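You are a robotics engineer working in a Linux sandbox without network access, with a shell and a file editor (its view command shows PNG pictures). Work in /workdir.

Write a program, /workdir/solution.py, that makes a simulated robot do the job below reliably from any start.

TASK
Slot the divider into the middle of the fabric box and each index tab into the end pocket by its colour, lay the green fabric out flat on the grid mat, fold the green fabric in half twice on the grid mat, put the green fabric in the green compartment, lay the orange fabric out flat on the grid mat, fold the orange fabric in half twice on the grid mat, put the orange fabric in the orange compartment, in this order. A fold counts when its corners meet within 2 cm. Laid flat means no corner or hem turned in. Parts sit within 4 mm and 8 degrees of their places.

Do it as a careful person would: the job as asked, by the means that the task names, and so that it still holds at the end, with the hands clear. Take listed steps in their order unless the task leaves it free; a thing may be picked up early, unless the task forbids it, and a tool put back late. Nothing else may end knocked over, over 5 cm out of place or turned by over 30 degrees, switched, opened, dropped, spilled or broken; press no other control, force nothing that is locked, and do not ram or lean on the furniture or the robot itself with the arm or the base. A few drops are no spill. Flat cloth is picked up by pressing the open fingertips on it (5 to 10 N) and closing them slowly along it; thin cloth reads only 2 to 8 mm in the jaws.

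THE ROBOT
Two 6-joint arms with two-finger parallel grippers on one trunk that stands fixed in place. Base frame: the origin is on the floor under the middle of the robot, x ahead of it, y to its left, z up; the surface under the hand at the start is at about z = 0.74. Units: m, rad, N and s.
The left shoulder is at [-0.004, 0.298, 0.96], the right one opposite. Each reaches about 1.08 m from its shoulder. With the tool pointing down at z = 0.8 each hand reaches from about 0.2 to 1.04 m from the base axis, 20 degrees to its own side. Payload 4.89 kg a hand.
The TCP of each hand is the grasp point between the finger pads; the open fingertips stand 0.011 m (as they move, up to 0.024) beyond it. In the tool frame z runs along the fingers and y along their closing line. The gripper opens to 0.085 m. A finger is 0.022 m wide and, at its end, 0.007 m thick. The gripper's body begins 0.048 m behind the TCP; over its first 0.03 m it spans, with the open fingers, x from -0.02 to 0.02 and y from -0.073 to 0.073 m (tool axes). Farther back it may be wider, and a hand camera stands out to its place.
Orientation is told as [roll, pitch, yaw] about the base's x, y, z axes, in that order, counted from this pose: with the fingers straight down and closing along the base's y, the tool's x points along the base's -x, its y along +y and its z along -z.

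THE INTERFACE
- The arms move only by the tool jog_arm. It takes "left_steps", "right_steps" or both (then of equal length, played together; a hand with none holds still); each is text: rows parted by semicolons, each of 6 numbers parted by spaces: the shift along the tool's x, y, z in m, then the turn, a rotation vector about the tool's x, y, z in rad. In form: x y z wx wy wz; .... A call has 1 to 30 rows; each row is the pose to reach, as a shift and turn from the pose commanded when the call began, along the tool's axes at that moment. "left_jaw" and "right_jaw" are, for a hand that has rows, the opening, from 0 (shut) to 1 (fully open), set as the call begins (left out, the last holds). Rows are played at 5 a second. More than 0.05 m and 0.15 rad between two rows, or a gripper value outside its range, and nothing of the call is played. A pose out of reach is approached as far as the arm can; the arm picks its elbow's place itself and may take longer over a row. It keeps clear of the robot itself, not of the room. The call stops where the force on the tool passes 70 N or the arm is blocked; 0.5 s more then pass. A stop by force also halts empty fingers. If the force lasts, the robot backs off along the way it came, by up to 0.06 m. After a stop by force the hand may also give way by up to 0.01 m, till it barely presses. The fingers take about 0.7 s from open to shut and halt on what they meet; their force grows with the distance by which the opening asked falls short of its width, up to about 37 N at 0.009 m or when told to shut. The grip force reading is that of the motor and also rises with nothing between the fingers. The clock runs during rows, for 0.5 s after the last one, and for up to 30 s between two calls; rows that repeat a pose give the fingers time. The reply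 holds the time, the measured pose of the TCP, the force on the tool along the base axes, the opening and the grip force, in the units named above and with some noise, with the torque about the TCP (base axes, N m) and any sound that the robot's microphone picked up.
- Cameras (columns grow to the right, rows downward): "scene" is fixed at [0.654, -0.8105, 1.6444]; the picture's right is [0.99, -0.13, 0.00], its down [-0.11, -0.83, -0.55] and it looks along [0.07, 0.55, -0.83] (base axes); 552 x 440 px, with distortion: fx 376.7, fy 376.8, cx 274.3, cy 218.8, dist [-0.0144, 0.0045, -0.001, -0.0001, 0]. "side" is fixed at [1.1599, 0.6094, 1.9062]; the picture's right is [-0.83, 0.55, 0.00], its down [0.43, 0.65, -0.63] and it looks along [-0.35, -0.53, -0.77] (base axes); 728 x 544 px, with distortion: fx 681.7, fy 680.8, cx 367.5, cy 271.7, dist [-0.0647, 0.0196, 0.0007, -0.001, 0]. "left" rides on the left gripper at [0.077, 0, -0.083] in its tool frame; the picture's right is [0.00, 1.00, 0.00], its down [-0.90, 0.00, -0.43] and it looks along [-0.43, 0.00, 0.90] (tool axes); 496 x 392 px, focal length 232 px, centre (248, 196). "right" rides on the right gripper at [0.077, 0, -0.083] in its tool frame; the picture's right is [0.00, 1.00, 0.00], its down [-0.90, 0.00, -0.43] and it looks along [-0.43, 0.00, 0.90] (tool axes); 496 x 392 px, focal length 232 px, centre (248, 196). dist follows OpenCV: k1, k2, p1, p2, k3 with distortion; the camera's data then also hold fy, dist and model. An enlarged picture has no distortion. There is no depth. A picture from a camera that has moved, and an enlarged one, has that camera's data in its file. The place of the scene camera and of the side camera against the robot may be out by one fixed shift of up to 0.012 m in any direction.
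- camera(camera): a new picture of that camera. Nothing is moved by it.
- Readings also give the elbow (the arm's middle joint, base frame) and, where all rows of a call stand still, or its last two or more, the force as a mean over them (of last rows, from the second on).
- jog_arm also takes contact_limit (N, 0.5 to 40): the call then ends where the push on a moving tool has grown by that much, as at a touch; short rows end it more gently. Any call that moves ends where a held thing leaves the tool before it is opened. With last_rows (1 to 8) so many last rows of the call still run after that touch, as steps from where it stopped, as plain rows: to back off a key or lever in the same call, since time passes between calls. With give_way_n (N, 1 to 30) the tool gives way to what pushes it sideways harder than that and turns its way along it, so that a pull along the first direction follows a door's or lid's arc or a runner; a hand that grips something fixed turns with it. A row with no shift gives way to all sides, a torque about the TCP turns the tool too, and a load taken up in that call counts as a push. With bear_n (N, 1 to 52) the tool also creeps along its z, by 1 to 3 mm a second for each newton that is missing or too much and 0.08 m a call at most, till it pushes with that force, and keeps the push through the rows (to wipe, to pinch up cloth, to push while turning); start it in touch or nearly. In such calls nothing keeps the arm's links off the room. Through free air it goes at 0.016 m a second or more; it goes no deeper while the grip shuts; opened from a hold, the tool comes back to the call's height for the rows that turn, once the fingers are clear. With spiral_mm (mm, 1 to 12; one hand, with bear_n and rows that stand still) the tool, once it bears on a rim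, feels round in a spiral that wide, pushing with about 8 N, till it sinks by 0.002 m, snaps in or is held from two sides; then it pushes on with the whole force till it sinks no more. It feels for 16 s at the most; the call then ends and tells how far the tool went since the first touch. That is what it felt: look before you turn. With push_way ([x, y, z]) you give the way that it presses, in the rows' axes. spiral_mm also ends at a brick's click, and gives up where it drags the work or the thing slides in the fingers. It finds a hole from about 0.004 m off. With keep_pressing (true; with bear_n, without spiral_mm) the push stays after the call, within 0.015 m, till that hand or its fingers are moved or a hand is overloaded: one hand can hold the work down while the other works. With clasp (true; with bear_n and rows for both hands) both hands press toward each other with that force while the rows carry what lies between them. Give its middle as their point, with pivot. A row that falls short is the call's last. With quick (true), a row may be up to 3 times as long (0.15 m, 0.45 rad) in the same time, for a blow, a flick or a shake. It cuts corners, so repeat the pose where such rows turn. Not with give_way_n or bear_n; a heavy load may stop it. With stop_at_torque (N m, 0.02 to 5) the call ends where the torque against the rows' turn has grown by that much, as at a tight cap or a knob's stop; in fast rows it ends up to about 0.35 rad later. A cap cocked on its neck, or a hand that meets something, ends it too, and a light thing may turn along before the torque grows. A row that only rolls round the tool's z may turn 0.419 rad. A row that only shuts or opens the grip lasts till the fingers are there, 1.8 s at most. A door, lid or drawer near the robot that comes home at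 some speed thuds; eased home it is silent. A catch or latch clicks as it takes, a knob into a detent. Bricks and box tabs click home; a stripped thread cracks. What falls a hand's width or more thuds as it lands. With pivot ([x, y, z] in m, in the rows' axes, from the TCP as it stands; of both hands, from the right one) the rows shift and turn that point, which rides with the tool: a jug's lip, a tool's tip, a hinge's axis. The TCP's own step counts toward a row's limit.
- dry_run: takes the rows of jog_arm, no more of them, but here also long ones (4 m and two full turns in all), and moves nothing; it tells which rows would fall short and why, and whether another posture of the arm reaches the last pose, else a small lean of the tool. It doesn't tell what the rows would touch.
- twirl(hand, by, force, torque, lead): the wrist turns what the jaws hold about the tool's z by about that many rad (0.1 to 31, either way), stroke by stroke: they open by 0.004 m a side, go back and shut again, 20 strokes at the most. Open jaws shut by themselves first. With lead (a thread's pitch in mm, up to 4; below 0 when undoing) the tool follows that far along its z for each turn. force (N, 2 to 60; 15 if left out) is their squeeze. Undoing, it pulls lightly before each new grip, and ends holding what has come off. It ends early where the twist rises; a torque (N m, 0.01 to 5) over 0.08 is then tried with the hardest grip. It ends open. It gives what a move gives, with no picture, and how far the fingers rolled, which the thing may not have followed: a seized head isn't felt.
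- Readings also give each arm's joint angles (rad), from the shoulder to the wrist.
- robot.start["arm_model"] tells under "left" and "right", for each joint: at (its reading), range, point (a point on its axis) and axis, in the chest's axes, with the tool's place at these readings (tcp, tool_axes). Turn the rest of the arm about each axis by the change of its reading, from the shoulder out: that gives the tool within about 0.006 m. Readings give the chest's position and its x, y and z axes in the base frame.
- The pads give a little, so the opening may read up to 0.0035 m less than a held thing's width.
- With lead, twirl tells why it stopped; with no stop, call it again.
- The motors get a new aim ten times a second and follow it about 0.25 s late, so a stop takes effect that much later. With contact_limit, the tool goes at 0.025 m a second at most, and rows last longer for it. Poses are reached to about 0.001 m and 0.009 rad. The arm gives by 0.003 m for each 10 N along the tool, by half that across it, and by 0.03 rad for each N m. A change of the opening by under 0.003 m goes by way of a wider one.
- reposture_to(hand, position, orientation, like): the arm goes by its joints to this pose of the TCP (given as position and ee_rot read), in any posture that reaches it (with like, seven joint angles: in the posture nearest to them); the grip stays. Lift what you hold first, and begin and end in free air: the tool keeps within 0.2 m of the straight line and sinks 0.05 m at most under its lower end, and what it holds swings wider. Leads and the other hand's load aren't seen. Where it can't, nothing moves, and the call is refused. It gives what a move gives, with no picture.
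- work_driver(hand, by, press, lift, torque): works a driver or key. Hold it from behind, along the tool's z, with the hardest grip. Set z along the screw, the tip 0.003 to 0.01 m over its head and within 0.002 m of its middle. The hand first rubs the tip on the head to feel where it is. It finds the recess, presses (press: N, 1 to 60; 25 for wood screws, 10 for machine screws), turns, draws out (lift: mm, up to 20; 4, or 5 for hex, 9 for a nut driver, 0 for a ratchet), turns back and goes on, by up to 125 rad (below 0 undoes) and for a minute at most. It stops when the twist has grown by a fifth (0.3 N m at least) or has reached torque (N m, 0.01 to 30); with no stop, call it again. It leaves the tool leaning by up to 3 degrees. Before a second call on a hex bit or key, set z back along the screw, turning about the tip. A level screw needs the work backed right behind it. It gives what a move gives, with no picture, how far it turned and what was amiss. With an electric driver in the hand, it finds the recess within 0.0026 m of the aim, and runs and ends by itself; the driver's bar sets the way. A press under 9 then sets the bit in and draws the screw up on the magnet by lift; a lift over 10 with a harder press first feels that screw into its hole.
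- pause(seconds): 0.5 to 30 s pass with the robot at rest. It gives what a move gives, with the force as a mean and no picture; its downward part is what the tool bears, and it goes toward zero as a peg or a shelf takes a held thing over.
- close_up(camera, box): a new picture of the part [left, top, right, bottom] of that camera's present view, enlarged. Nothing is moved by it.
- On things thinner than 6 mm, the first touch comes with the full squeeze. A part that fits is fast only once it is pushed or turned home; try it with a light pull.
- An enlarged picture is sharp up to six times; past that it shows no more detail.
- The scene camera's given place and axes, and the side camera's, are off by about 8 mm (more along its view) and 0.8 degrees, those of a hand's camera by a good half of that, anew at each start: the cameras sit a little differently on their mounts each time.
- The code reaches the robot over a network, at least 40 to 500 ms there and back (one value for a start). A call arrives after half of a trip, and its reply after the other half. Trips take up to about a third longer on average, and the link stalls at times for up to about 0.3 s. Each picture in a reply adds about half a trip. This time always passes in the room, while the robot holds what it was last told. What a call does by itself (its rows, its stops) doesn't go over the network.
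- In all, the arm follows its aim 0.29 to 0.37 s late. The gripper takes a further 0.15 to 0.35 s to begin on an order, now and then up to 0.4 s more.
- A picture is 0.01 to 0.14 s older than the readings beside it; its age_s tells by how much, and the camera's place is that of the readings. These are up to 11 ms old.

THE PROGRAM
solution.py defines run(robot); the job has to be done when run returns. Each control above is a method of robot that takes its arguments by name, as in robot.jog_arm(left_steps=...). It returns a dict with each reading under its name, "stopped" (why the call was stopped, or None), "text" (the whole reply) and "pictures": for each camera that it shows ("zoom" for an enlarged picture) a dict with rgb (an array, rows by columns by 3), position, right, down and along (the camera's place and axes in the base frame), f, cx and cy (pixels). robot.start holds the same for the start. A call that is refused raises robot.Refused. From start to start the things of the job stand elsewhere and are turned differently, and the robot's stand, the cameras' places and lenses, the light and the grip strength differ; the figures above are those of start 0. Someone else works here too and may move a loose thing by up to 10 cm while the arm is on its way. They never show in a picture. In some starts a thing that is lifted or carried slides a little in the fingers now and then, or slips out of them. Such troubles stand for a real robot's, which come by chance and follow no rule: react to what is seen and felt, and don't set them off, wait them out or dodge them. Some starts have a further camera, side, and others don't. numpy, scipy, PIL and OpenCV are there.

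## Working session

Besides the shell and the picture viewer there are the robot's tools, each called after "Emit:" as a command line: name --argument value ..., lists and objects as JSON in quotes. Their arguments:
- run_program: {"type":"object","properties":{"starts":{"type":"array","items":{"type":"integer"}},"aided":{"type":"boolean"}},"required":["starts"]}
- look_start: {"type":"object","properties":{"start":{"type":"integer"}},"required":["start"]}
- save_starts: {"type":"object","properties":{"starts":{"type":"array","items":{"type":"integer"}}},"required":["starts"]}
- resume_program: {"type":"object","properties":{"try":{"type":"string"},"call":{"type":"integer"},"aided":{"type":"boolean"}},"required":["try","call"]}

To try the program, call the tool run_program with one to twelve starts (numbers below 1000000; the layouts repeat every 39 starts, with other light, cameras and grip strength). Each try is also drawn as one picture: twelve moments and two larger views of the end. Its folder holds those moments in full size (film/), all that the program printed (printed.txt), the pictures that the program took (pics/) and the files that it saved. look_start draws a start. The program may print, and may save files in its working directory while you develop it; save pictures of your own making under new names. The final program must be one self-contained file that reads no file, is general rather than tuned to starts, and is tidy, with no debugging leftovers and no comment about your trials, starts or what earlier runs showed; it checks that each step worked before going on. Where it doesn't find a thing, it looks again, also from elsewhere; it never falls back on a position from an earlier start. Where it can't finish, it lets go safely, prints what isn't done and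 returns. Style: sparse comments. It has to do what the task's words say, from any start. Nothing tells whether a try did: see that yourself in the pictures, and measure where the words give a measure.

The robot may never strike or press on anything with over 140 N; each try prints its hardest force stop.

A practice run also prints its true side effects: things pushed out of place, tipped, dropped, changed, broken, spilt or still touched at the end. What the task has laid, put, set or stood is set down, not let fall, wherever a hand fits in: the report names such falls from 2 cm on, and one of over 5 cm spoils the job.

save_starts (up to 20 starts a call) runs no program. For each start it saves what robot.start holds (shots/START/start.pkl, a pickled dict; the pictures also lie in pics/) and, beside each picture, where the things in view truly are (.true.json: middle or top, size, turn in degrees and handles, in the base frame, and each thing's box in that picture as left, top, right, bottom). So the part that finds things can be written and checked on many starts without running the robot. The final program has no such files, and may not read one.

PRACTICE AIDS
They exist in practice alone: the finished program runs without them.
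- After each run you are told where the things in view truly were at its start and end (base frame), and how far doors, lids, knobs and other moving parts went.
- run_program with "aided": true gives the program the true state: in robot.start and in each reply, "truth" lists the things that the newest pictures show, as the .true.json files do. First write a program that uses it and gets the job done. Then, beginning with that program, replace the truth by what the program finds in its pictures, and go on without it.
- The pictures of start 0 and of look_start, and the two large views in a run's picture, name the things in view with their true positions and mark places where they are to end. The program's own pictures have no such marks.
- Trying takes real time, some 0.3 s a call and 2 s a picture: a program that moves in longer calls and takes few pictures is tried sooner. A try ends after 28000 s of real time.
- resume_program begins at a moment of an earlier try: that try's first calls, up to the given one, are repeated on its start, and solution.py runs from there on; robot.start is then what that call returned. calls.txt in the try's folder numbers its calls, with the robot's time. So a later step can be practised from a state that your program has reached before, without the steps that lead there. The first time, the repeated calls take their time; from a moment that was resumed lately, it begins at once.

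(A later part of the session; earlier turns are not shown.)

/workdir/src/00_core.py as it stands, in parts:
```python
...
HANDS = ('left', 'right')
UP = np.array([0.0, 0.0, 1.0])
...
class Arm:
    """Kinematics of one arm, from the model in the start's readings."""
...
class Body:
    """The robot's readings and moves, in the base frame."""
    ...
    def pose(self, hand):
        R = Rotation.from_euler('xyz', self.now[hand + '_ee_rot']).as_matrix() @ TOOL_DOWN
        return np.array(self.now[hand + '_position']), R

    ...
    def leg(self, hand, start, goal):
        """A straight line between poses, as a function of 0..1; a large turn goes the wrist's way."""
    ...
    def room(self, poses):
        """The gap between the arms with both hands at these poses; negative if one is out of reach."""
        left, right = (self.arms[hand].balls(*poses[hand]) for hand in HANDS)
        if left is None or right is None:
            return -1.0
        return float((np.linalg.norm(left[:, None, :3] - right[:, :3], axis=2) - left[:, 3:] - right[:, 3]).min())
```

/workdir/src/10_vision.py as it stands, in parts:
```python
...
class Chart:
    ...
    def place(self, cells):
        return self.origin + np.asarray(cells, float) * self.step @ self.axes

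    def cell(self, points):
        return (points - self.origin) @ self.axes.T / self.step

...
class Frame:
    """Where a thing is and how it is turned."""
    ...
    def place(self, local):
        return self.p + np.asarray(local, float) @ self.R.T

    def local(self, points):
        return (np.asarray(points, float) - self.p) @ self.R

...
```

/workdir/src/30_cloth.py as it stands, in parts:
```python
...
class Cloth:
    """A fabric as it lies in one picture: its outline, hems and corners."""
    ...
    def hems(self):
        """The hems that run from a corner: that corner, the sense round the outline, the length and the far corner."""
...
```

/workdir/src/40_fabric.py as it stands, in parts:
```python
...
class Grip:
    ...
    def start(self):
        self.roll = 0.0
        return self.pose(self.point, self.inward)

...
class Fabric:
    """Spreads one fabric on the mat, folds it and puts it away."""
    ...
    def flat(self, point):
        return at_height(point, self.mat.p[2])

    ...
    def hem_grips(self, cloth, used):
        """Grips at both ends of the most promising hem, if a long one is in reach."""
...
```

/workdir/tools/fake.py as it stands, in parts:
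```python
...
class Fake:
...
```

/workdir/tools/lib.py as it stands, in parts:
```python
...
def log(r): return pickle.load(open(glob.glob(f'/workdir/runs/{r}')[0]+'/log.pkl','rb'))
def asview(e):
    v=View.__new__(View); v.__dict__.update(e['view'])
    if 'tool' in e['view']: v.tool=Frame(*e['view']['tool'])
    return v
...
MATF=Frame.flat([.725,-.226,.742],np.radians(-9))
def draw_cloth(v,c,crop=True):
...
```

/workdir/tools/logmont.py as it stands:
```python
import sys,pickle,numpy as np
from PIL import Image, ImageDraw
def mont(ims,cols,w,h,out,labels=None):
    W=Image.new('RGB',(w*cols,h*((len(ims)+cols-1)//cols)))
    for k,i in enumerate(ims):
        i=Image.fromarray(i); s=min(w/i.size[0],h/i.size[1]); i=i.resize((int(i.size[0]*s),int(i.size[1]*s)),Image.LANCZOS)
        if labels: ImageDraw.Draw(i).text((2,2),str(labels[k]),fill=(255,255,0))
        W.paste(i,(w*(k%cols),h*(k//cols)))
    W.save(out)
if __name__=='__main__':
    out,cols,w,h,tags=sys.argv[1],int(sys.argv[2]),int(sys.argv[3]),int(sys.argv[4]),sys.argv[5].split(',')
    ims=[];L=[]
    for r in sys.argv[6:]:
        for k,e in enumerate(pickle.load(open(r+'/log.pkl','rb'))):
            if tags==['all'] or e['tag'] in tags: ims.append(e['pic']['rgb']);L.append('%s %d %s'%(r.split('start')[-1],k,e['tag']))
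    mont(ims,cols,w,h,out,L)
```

View /workdir/view/a.png

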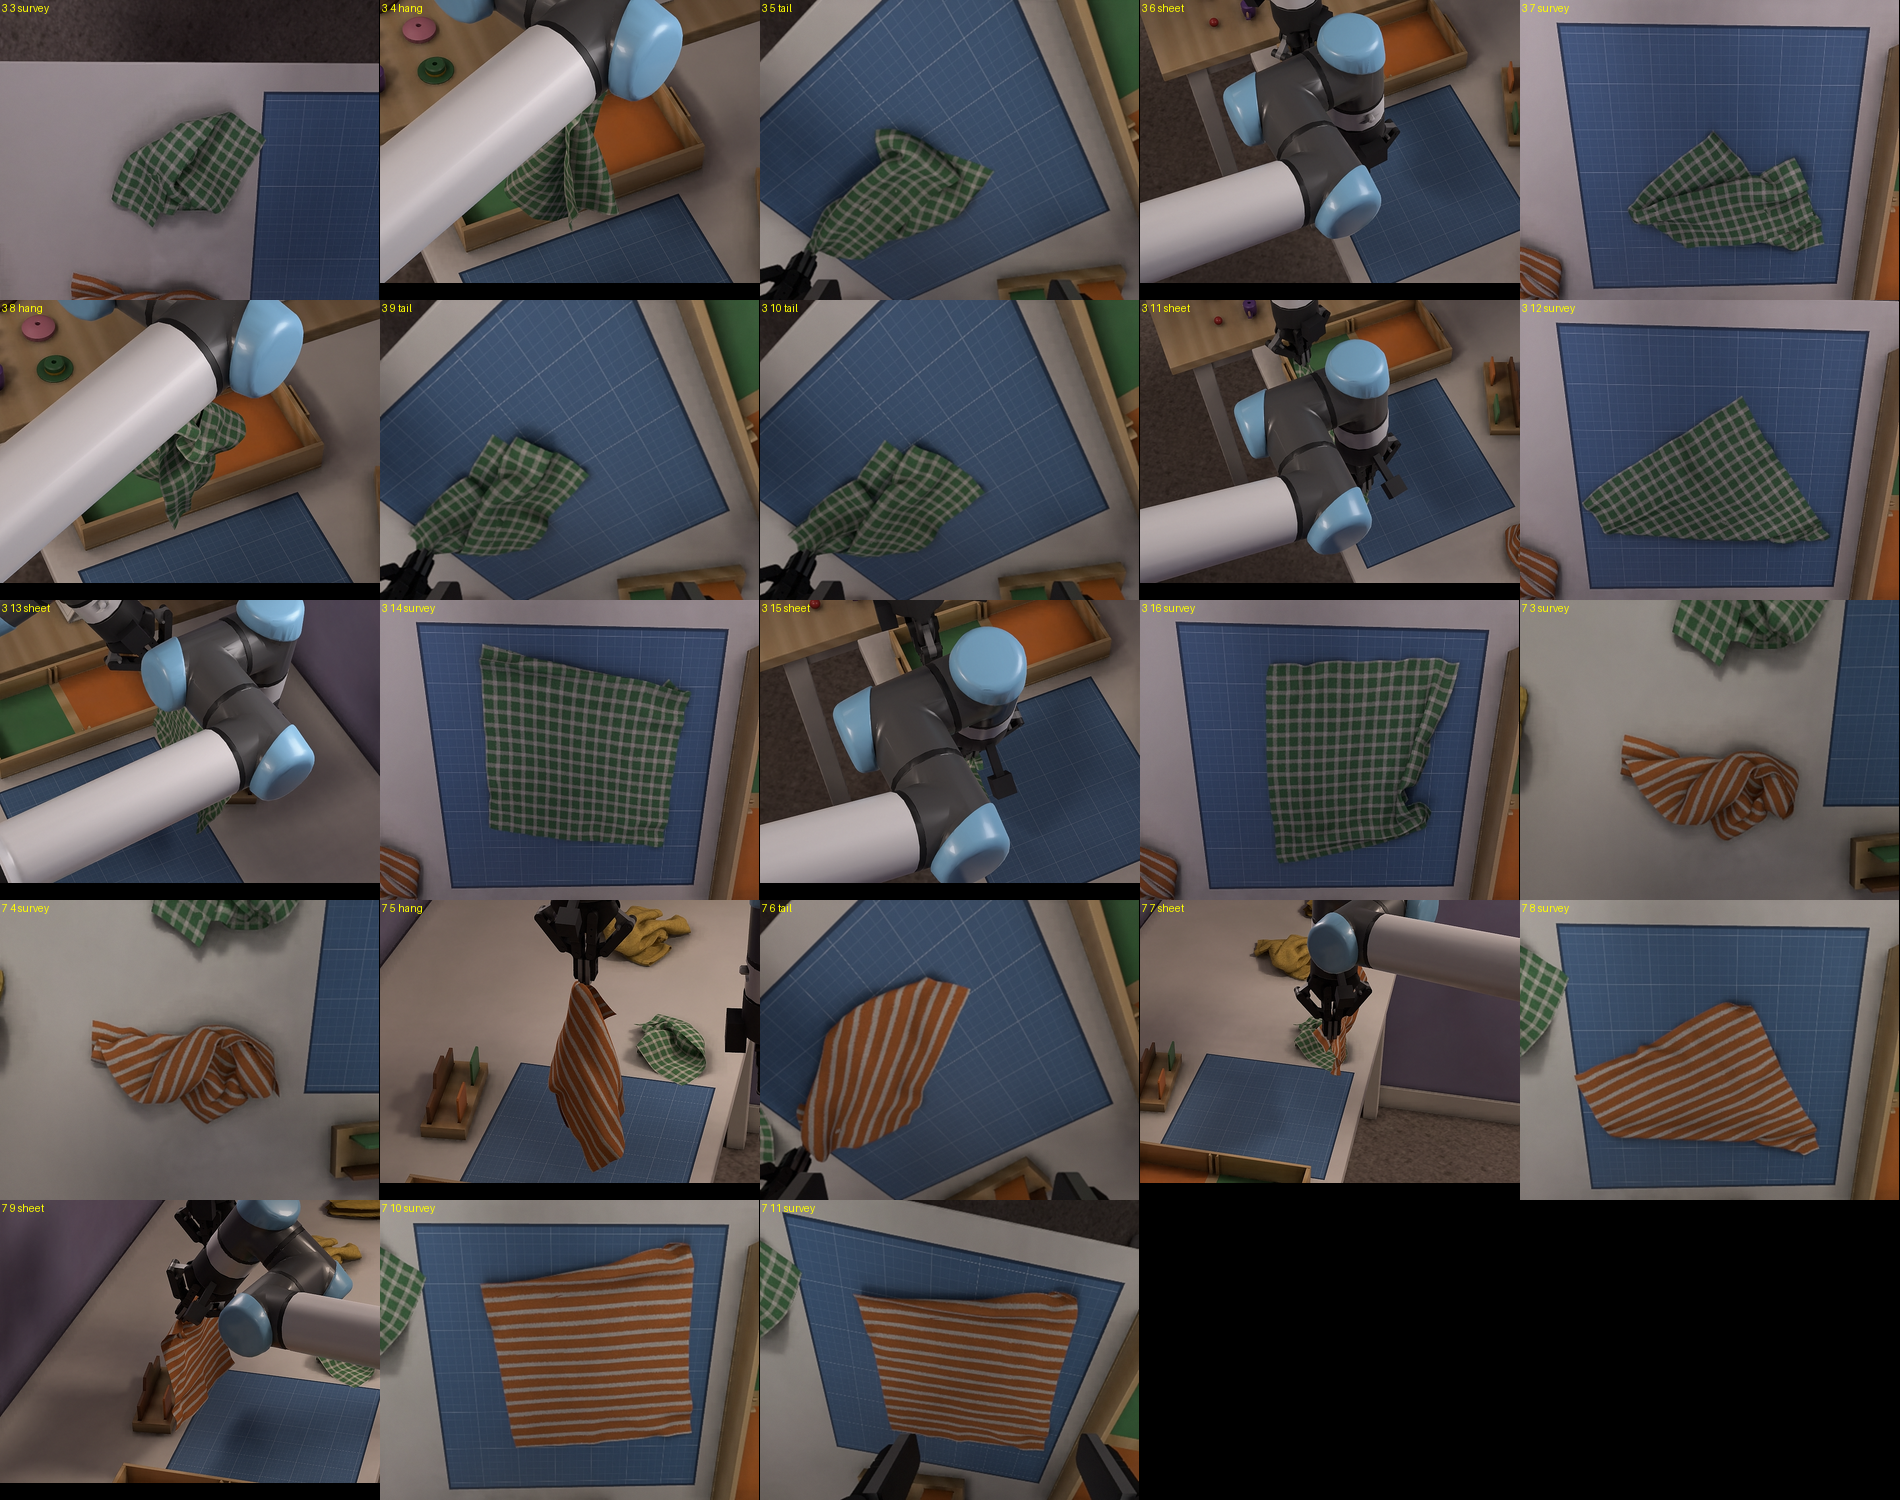

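View /workdir/view/b.png

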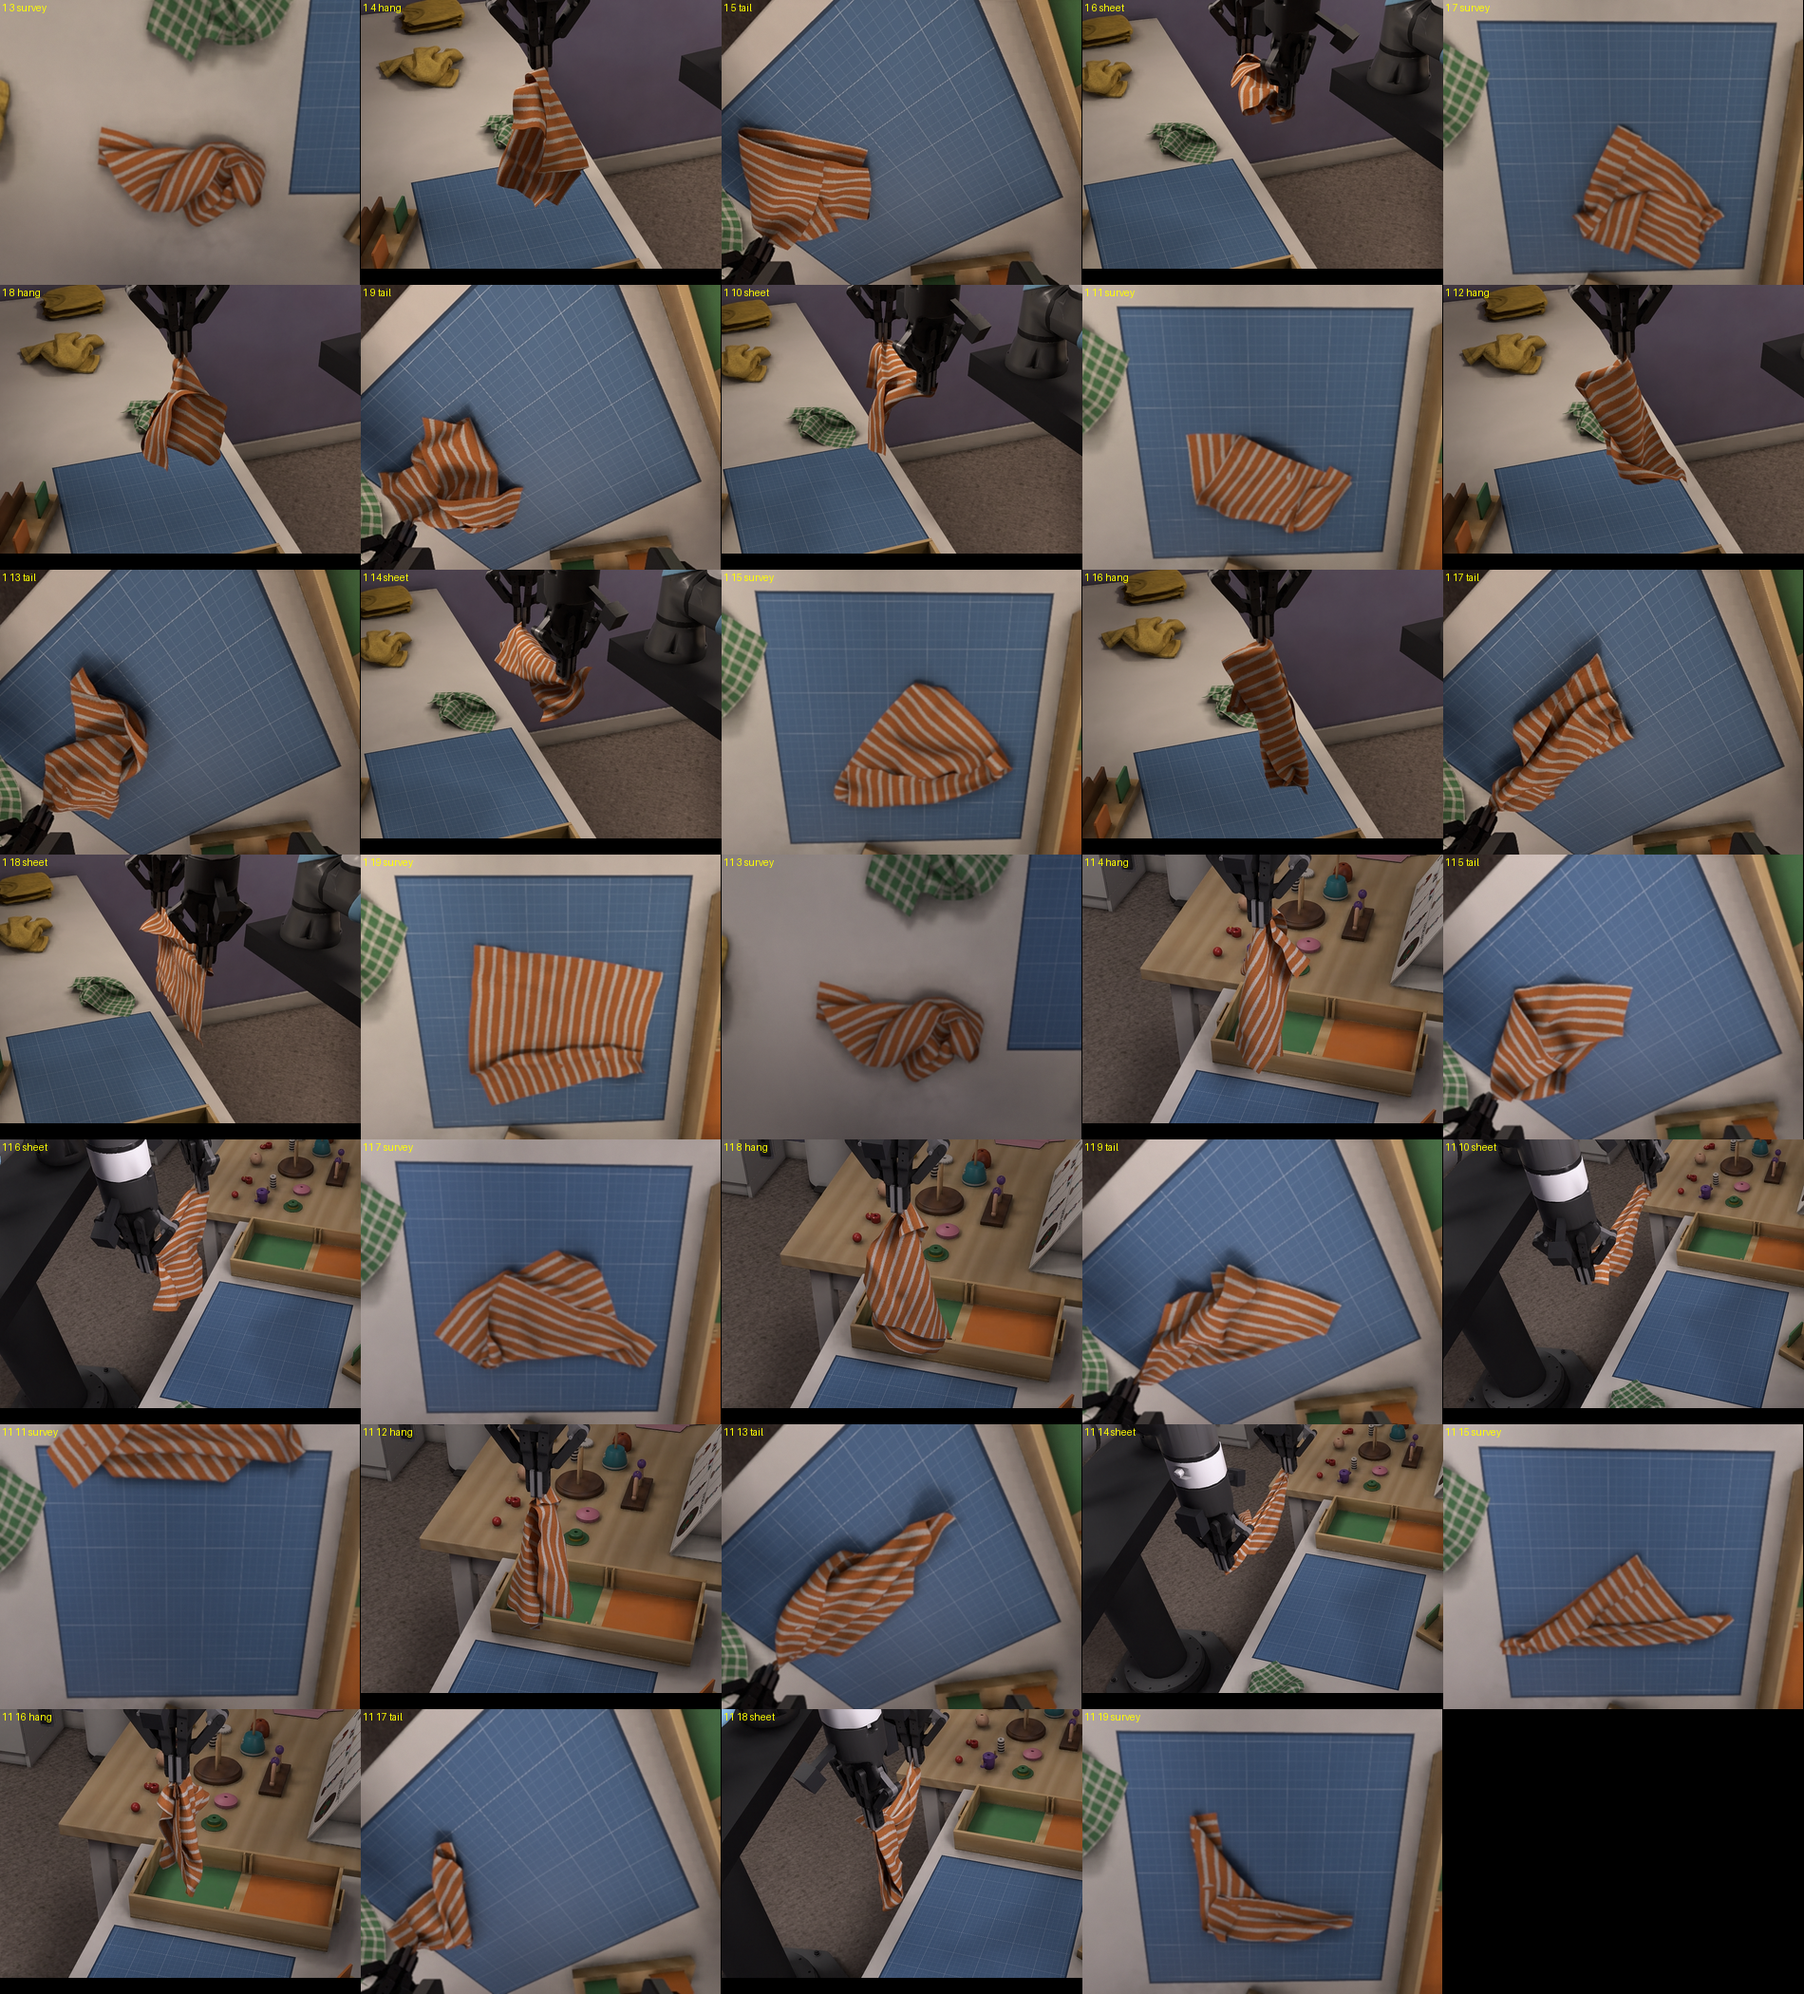

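```bash
cd /workdir; cat > tools/tails.py <<'E'
from lib import *
ims=[];L=[]
for s in range(12):
    last=None
    for k,e in enumerate(log(f'{sys.argv[1]}_start{s}')):
        if e['tag']==sys.argv[2] and last!=e['tag']:
            v=asview(e); col=['green','orange','orange'][s%3]
            try:
                c=Cloth(v,col,MATF.place([-0.02,0.02,0]),free=lambda p:MATF.local(p)[...,1]<0.19)
                ims.append(draw_cloth(v,c)[40:-40,40:-40]); L.append('%d %d %.3f'%(s,k,c.area))
            except Trouble: pass
        last=e['tag']
mont(ims,9,220,220,'view/a.png',L)
E
python3 tools/tails.py 011 tail; grep -h pinched runs/009_start8/notes.txt | sed 's/np.float64//g'
```

```text
[14 30 61] pinched [('right', 0.0017, 33.7)]
[28 72 195] pinched [('right', 0.0, 0.0), ('left', 0.0017, 12.0)]
[39 96 241] pinched [('right', 0.0014, 33.9), ('left', 0.0016, 34.0)]
[57 141 386] pinched [('left', 0.0003, 0.0), ('right', 0.0017, 33.7)]
[68 168 456] pinched [('left', 0.0019, 9.7), ('right', 0.0014, 28.4)]
[81 203 551] pinched [('left', 0.0029, 9.0), ('right', 0.0027, 13.0)]
[99 237 627] pinched [('left', 0.003, 33.8)]
```

View /workdir/view/a.png

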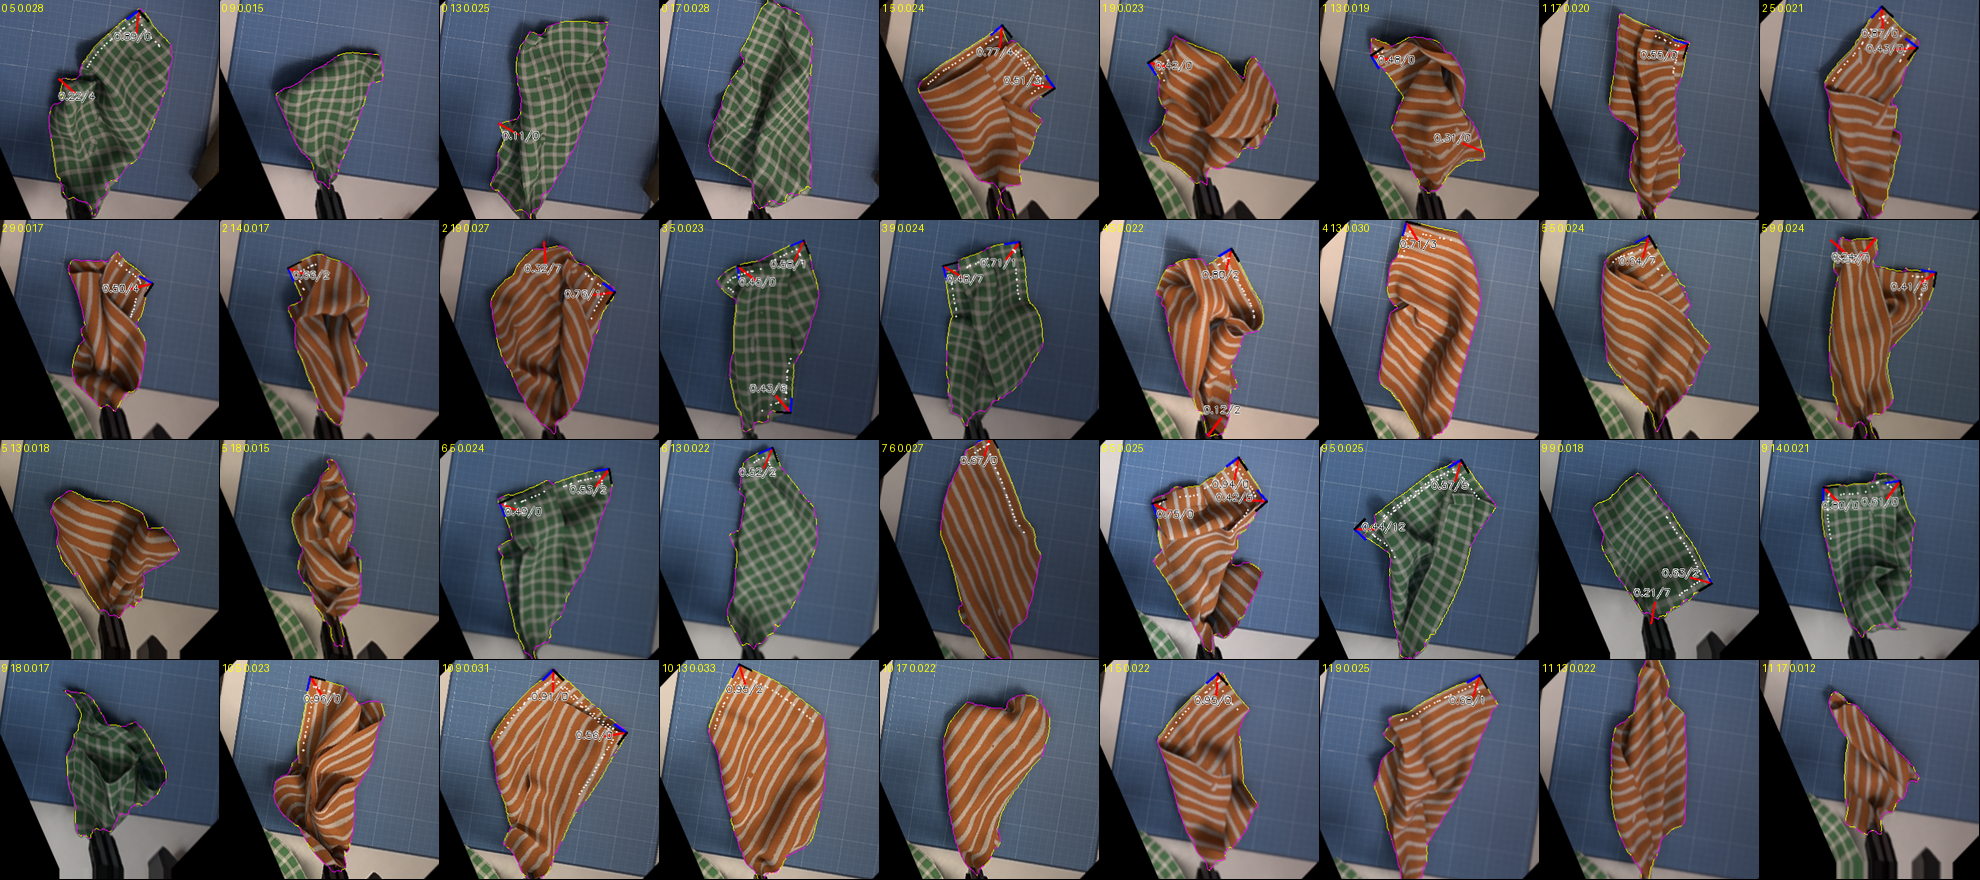

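```bash
cd /workdir; cat tools/fake.py tools/fakerun.py; cat > tools/hems.py <<'E'
from lib import *
ims=[];L=[]
for s,k in [(3,12),(3,14),(6,7),(6,9),(7,8),(7,10),(1,19),(4,7),(4,9),(4,11),(0,15),(0,19)]:
    e=log(f'011_start{s}')[k]; v=asview(e); col=['green','orange','orange'][s%3]
    c=Cloth(v,col,MATF.p,free=lambda p:MATF.local(p)[...,1]<0.19)
    ims.append(draw_cloth(v,c)); L.append('%d %d %.3f %s'%(s,k,c.area,e['tag']))
    print(s,k,[(MATF.local(h.corner.tip)[:2].round(3).tolist(),h.sense,round(h.length,3),bool(h.end)) for h in c.hems()])
mont(ims,4,460,460,'view/a.png',L)
E
python3 tools/hems.py; grep -n -B3 -A3 "70 N" runs/011_start6/calls.txt | cut -c1-400 | head -30; sed -n 70,80p runs/011_start6/calls.txt | cut -c1-300
```

```text
"""Kinematics-only stand-in, to catch plain coding errors before a real try."""
from lib import *
class Fake:
    class Refused(Exception): pass
    def __init__(s,n=0):
        s.start=start(n); s.r=dict(s.start); s._n=0; s.b=Body(s); s.mount=Eyes(s.b).mounts; s.scenes=[]; s.k=0; s.minroom=1
    def jog_arm(s,**k):
        s._n+=1; s.r=dict(s.r); n=0; s.b.now=s.r; allp={h:[s.b.pose(h)] for h in HANDS}
        for h in HANDS:
            if h+'_steps' not in k: continue
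            rows=np.array([r.split() for r in k[h+'_steps'].split(';')],float); n=len(rows); assert n<=30
            s.b.now=s.r; p,R=s.b.pose(h); last=(p,R); lq=s.b.joints(h)
            for r in rows:
                P,Q=p+R@r[:3],R@turn(r[3:]); m=3 if k.get('quick') else 1
                assert norm(P-last[0])<=.05*m and norm(rotvec(last[1].T@Q))<=.15*m,(h,'step',norm(P-last[0]),norm(rotvec(last[1].T@Q)))
                q=s.b.arms[h].solve(P,Q,spare=0.0)
                if q is None: print('  UNREACHABLE',s._n,h,P)
                else:
                    if np.abs(q-lq)[:5].max()>.8: print('  JUMP',s._n,h,lq,q)
                    lq=q; pts=s.b.arms[h].forward(q)[2]
                    if pts[3:,2].min()<.87: print('  LOW WRIST',s._n,h,pts[3:].round(2).tolist())
                last=(P,Q); allp[h].append(last)
            s.r[h+'_position']=[round(float(x),5) for x in P]; s.r[h+'_ee_rot']=[round(float(x),5) for x in Rotation.from_matrix(Q@TOOL_DOWN).as_euler('xyz')]; s.r[h+'_joint angles']=list(np.insert(lq,2,0))
            if h+'_jaw' in k:
                if k[h+'_jaw']>0 and s.r[h+'_gripper_width']<.003: s.pending=True
                s.r[h+'_gripper_width']=max(k[h+'_jaw']*.085,.002)
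        rm=[s.b.room({h:allp[h][min(i,len(allp[h])-1)] for h in HANDS}) for i in range(0,n+1,2)]; rm=[x for x in rm if x>-1]
        if rm and min(rm)<0.015: print('  ROOM',s._n,round(min(rm),3))
        if getattr(s,'pending',0): s.k+=1; s.pending=False
        s.r['time']+=n/5+.8; return s.r
    def pause(s,seconds): s._n+=1; s.r['time']+=seconds+.5; return s.r
    def camera(s,camera): return s.close_up(camera,None)
    def close_up(s,camera,box):
        s._n+=1; pic=dict(s.start['pictures'][camera]); s.b.now=s.r
        if camera in HANDS:
            F=Frame(*s.b.pose(camera)).holding(s.mount[camera]); pic.update(position=F.p,right=F.R[:,0],down=F.R[:,1],along=F.R[:,2])
        v=View(pic); px=np.stack(np.meshgrid(np.arange(v.size[0]),np.arange(v.size[1])),-1); M=Frame.flat([.725,-.226,.74],np.radians(-9))
        l=M.local(v.on_plane(px,.74)); im=np.full(pic['rgb'].shape,150,np.uint8)
        im[(np.abs(l[...,0])<.16)&(np.abs(l[...,1])<.175)]=(70,105,150)
        if s.scenes and s._n>6:
            u,w,a,hu,hv,cut=s.scenes[min(s.k+(camera=='left' and s.r['right_gripper_width']<.003),len(s.scenes)-1)]; c=Frame.flat([u,w,0],a).local(l)
            m=(np.abs(c[...,0])<hu)&(np.abs(c[...,1])<hv)&(c[...,0]+c[...,1]>-cut)
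            im[m]=(70,120,70) if s.green else (170,95,55); im[m&((c[...,0]+hu)%.018>.009)&((c[...,0]+hu)%.018<.014)&(c[...,0]<hu-.008)]=150
        pic['rgb']=cv2.GaussianBlur(im,(0,0),.6); return dict(pictures={camera:pic})
import sys,os; sys.path.insert(0,'/workdir/tools')
from fake import *
os.makedirs('/tmp/fk',exist_ok=True); os.chdir('/tmp/fk')
for n in map(int,sys.argv[1:]):
    if os.path.exists('notes.txt'): os.remove('notes.txt')
    G={}; exec(compile(open('/workdir/solution.py').read(),'sol','exec'),G); G['START']=n
    f=Fake(n); f.green=n%3==0
    f.scenes=[(-.06,-.26,1,.05,.05,1) if f.green else (.1,-.33,-1.3,.05,.05,1),(0,-.02,.78 if n%4<2 else 2.36,.125,.125,.1),(0,0,0,.125,.125,1),(-.02,.02,-.7,.063,.125,1),(-.04,.05,.85,.063,.063,1)]
    G['run'](f); print(os.popen("grep -v -E 'pinched|pull' notes.txt | cut -c1-200").read())
3 12 [([-0.089, 0.034], 1, 0.25, True), ([-0.089, 0.034], -1, np.float64(0.227), False), ([0.03, -0.17], 1, np.float64(0.035), False), ([0.03, -0.17], -1, 0.25, True)]
3 14 [([0.073, -0.108], 1, 0.25, True), ([0.073, -0.108], -1, 0.198, False), ([-0.094, 0.139], 1, 0.25, True), ([-0.094, 0.139], -1, 0.25, True), ([0.1, 0.122], 1, 0.25, True), ([0.1, 0.122], -1, 0.25, True), ([-0.14, -0.105], 1, np.float64(0.215), False), ([-0.14, -0.105], -1, 0.25, True)]
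6 7 [([0.067, -0.16], 1, np.float64(0.058), False), ([0.067, -0.16], -1, 0.25, True), ([0.118, -0.137], 1, np.float64(0.051), False), ([0.118, -0.137], -1, np.float64(0.046), False), ([-0.032, 0.06], 1, 0.25, True), ([-0.032, 0.06], -1, 0.159, False), ([0.092, 0.154], 1, np.float64(0.138), False), ([0.092, 0.154], -1, np.float64(0.035), False)]
6 9 [([0.096, 0.112], 1, np.float64(0.189), False), ([0.096, 0.112], -1, np.float64(0.24), False), ([0.061, -0.124], 1, 0.24, False), ([0.061, -0.124], -1, 0.147, False), ([-0.105, 0.13], 1, 0.25, True), ([-0.105, 0.13], -1, np.float64(0.223), False), ([-0.128, -0.107], 1, 0.174, False), ([-0.128, -0.107], -1, 0.25, True)]
7 8 [([0.003, -0.175], 1, np.float64(0.073), False), ([0.003, -0.175], -1, 0.25, True), ([-0.095, 0.036], 1, 0.25, True), ([-0.095, 0.036], -1, np.float64(0.206), False)]
7 10 [([-0.1, -0.105], 1, 0.189, False), ([-0.1, -0.105], -1, 0.03, False), ([0.098, -0.08], 1, np.float64(0.242), False), ([0.098, -0.08], -1, np.float64(0.2), False), ([0.081, 0.164], 1, np.float64(0.211), False), ([0.081, 0.164], -1, np.float64(0.035), False), ([-0.145, 0.137], 1, np.float64(0.249), False), ([-0.145, 0.137], -1, np.float64(0.228), False)]
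1 19 [([0.122, -0.086], 1, np.float64(0.226), False), ([0.122, -0.086], -1, np.float64(0.064), False), ([-0.05, 0.152], 1, 0.25, True), ([-0.05, 0.152], -1, np.float64(0.138), False), ([-0.087, -0.087], 1, 0.181, False), ([-0.087, -0.087], -1, 0.25, True)]
4 7 [([-0.041, 0.116], 1, 0.25, True), ([-0.041, 0.116], -1, np.float64(0.09), False), ([0.037, -0.111], 1, np.float64(0.088), False), ([0.037, -0.111], -1, 0.25, True), ([0.058, 0.157], 1, np.float64(0.031), False), ([0.058, 0.157], -1, np.float64(0.031), False)]
4 9 [([-0.103, -0.112], 1, np.float64(0.03), False), ([-0.103, -0.112], -1, 0.25, True), ([-0.141, 0.136], 1, 0.25, True), ([-0.141, 0.136], -1, np.float64(0.113), False)]
4 11 [([0.086, 0.07], 1, 0.24, False), ([0.086, 0.07], -1, 0.185, False), ([-0.147, -0.112], 1, np.float64(0.084), False), ([-0.147, -0.112], -1, np.float64(0.101), False)]
0 15 [([0.015, -0.174], 1, np.float64(0.071), False), ([0.015, -0.174], -1, np.float64(0.184), False)]
0 19 [([-0.075, -0.015], 1, 0.25, True), ([-0.075, -0.015], -1, np.float64(0.054), False), ([0.06, -0.191], 1, np.float64(0.075), False), ([0.06, -0.191], -1, 0.25, True)]
70 167.4 s jog_arm
71 171.8 s jog_arm
72 172.0 s close_up
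73 175.9 s jog_arm
74 178.3 s jog_arm
75 178.5 s close_up
76 181.2 s jog_arm
77 182.6 s jog_arm
78 184.2 s jog_arm
79 187.1 s jog_arm
80 188.1 s jog_arm
```

View /workdir/view/a.png

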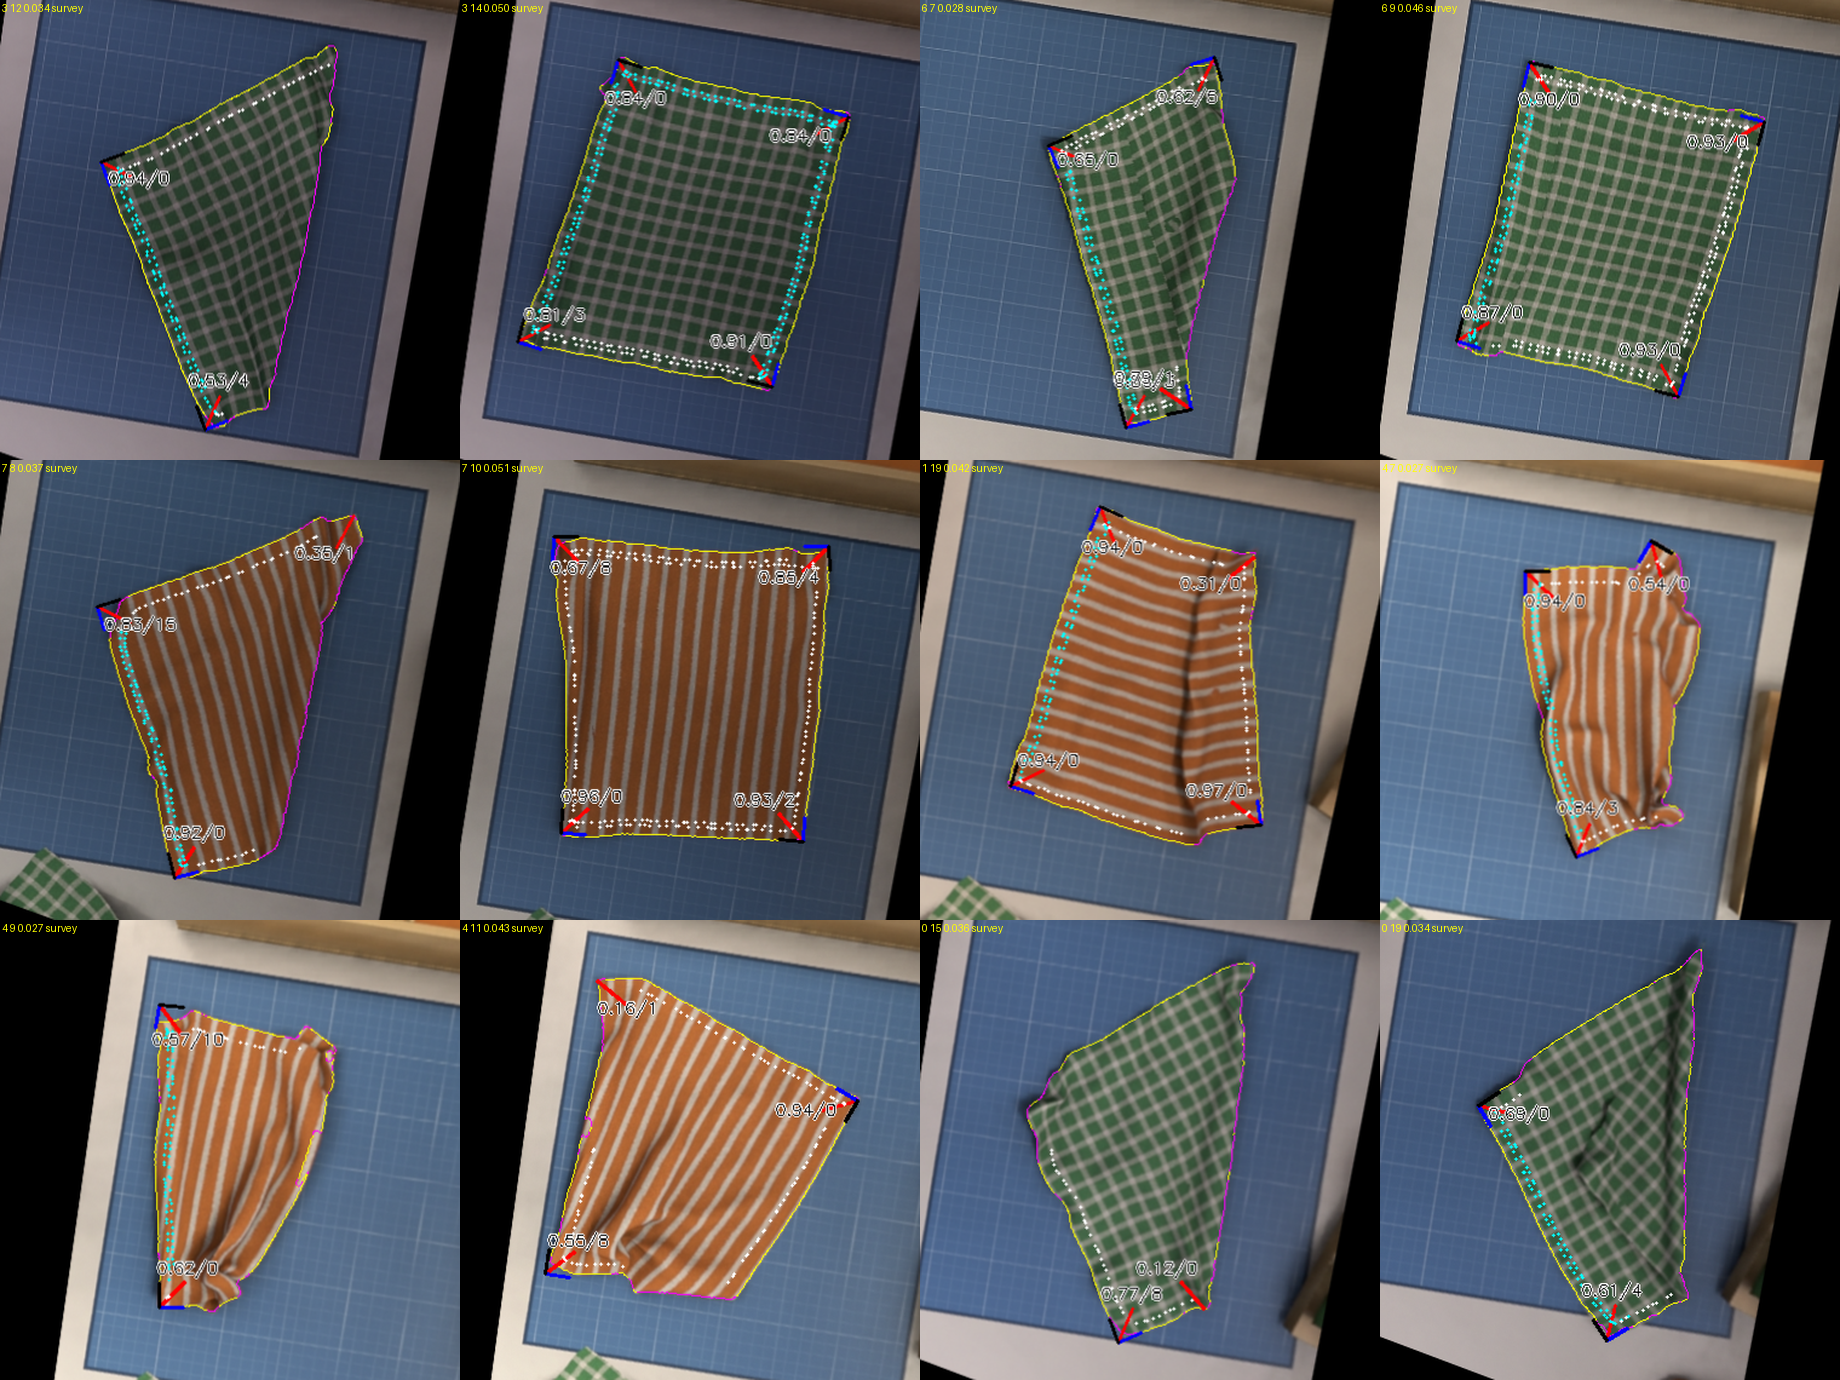

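```bash
cd /workdir; cat > tools/t7.py <<'E'
from fake import *
note=print
class Cell:
    def __init__(s,n):
        s.body=Body(Fake(n)); s.eyes=None; s.mat=Frame.flat([.725,-.226,.74],np.radians(-9))
    def clear(s,p,R):
        c=s.mat.local(p+Arm.HAND[:,:3]@R.T); r=Arm.HAND[:,3]
        return not ((c[:,1]+r>0.19)&(c[:,2]-r<0.065)).any()
e=log('011_start7')[10]; v=asview(e); cell=Cell(7); b=cell.body; b.now={**b.now,**e['read']}
f=Fabric(cell,'orange'); c=Cloth(v,'orange',MATF.p)
g=f.hem_grips(c,[MATF.place([-.1,-.1,0]),MATF.place([-.1,.1,0])])
poses={h:x.start() for h,x in g.items()}
for h,x in g.items(): print(h,MATF.local(x.point),x.inward,x.side,x.roll,poses[h][1][:,2],poses[h][1][:,0])
print(b.room(poses))
legs={h:b.leg(h,b.pose(h),(poses[h][0]+.06*UP,poses[h][1])) for h in HANDS}
print([round(b.room({h:legs[h](s) for h in HANDS}),3) for s in np.linspace(0,1,11)])
E
python3 tools/t7.py; grep -n "OFF\|lay_out" runs/011_start7/notes.txt | cut -c1-700; grep "OFF" runs/011_start6/notes.txt | cut -c1-900; cat runs/011_start7/printed.txt | head
```

```text
right [ 0.0642 -0.0634 -0.002 ] [-0.9975  0.0707  0.    ] 1 -1.6186629237996806 [ 0.0209  0.2948 -0.9553] [-0.0675 -0.9529 -0.2955]
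left [ 0.0547  0.0978 -0.002 ] [-0.9998  0.0199  0.    ] 1 2.0010227640683427 [-0.0059 -0.2955 -0.9553] [-0.019  -0.9551  0.2955]
0.044209474733488054
[0.323, 0.309, 0.283, 0.25, 0.221, 0.196, 0.171, 0.137, 0.102, 0.065, 0.044]
13:[41 92 400] lay_out
17:[57 131 583] lay_out
18:[58 138 590] OFF left 0.0616 0.430 None
19:[58 138 590] OFF right 0.0382 0.024 None
20:[59 139 592] OFF left 0.0916 0.396 None
21:[59 139 592] OFF right 0.0820 0.024 None
24:[63 147 602] OFF right 0.1981 0.281 stopped in row 9 (left hand): the force on the tool passed its limit at 72 N (the readings are from after the stop) (hand on the other arm); the commanded pose is now the measured one
25:[63 147 602] OFF left 0.2793 1.744 stopped in row 9 (left hand): the force on the tool passed its limit at 72 N (the readings are from after the stop) (hand on the other arm); the commanded pose is now the measured one
[81 188 875] OFF left 0.0238 0.004 stopped in row 2 (left hand): the force on the tool passed its limit at 70 N (the readings are from after the stop); the commanded pose is now the measured one
```

```bash
cd /workdir; ls runs/011_start7 runs/011_start7/film; sed -n 56,70p runs/011_start7/calls.txt; python3 - <<'E'
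import sys; sys.path.insert(0,'tools')
from lib import *
for k in (10,11):
    r=log('011_start7')[k]['read']
    print({k:v for k,v in r.items() if 'joint' in k or 'position' in k or 'rot' in k})
from PIL import Image
import glob
fs=sorted(glob.glob('runs/011_start7/film/*'))
mont([np.array(Image.open(f).convert('RGB')) for f in fs[-4:]],2,800,600,'view/a.png',fs[-4:])
E
```

```text
runs/011_start7:
calls.txt
film
film.png
log.pkl
notes.txt
pics
printed.txt
solution.py

runs/011_start7/film:
00_0s.png
01_13s.png
02_27s.png
03_42s.png
04_55s.png
05_70s.png
06_79s.png
07_92s.png
08_107s.png
09_121s.png
10_138s.png
11_147s.png
56 131.5 s close_up
57 138.2 s jog_arm
58 139.3 s jog_arm
59 140.9 s jog_arm
60 143.3 s jog_arm
61 144.5 s jog_arm
62 147.1 s jog_arm
63 147.3 s close_up
{'left_position': [0.5007, 0.1181, 1.0524], 'left_ee_rot': [-0.002, -0.004, -0.002], 'left_joint angles': [0.347, 0.08, 0.0, 1.721, 1.806, 1.571, 0.346], 'right_position': [0.753, -0.2455, 1.0695], 'right_ee_rot': [0.036, 0.113, -0.155], 'right_joint angles': [0.038, 0.581, 0.0, 0.977, 1.454, 1.511, 0.192], "left joints allow a turn about the tool's z of": [3.316, -2.618], "right joints allow a turn about the tool's z of": [2.793, -3.142], 'chest position': [-0.0002, -0.0001, 0.9601]}
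{'left_position': [0.6971, -0.0238, 0.9141], 'left_ee_rot': [-0.024, 0.04, -1.744], 'left_joint angles': [0.447, 0.773, 0.0, 1.066, 1.806, 1.604, -1.297], 'right_position': [0.6668, -0.1443, 0.9202], 'right_ee_rot': [-0.07, -0.061, 0.038], 'right_joint angles': [0.253, 0.483, 0.0, 1.566, 2.093, 1.651, 0.215], "left joints allow a turn about the tool's z of": [1.745, -4.363], "right joints allow a turn about the tool's z of": [2.793, -3.142], 'chest position': [-0.0001, 0.0004, 0.9601]}
```

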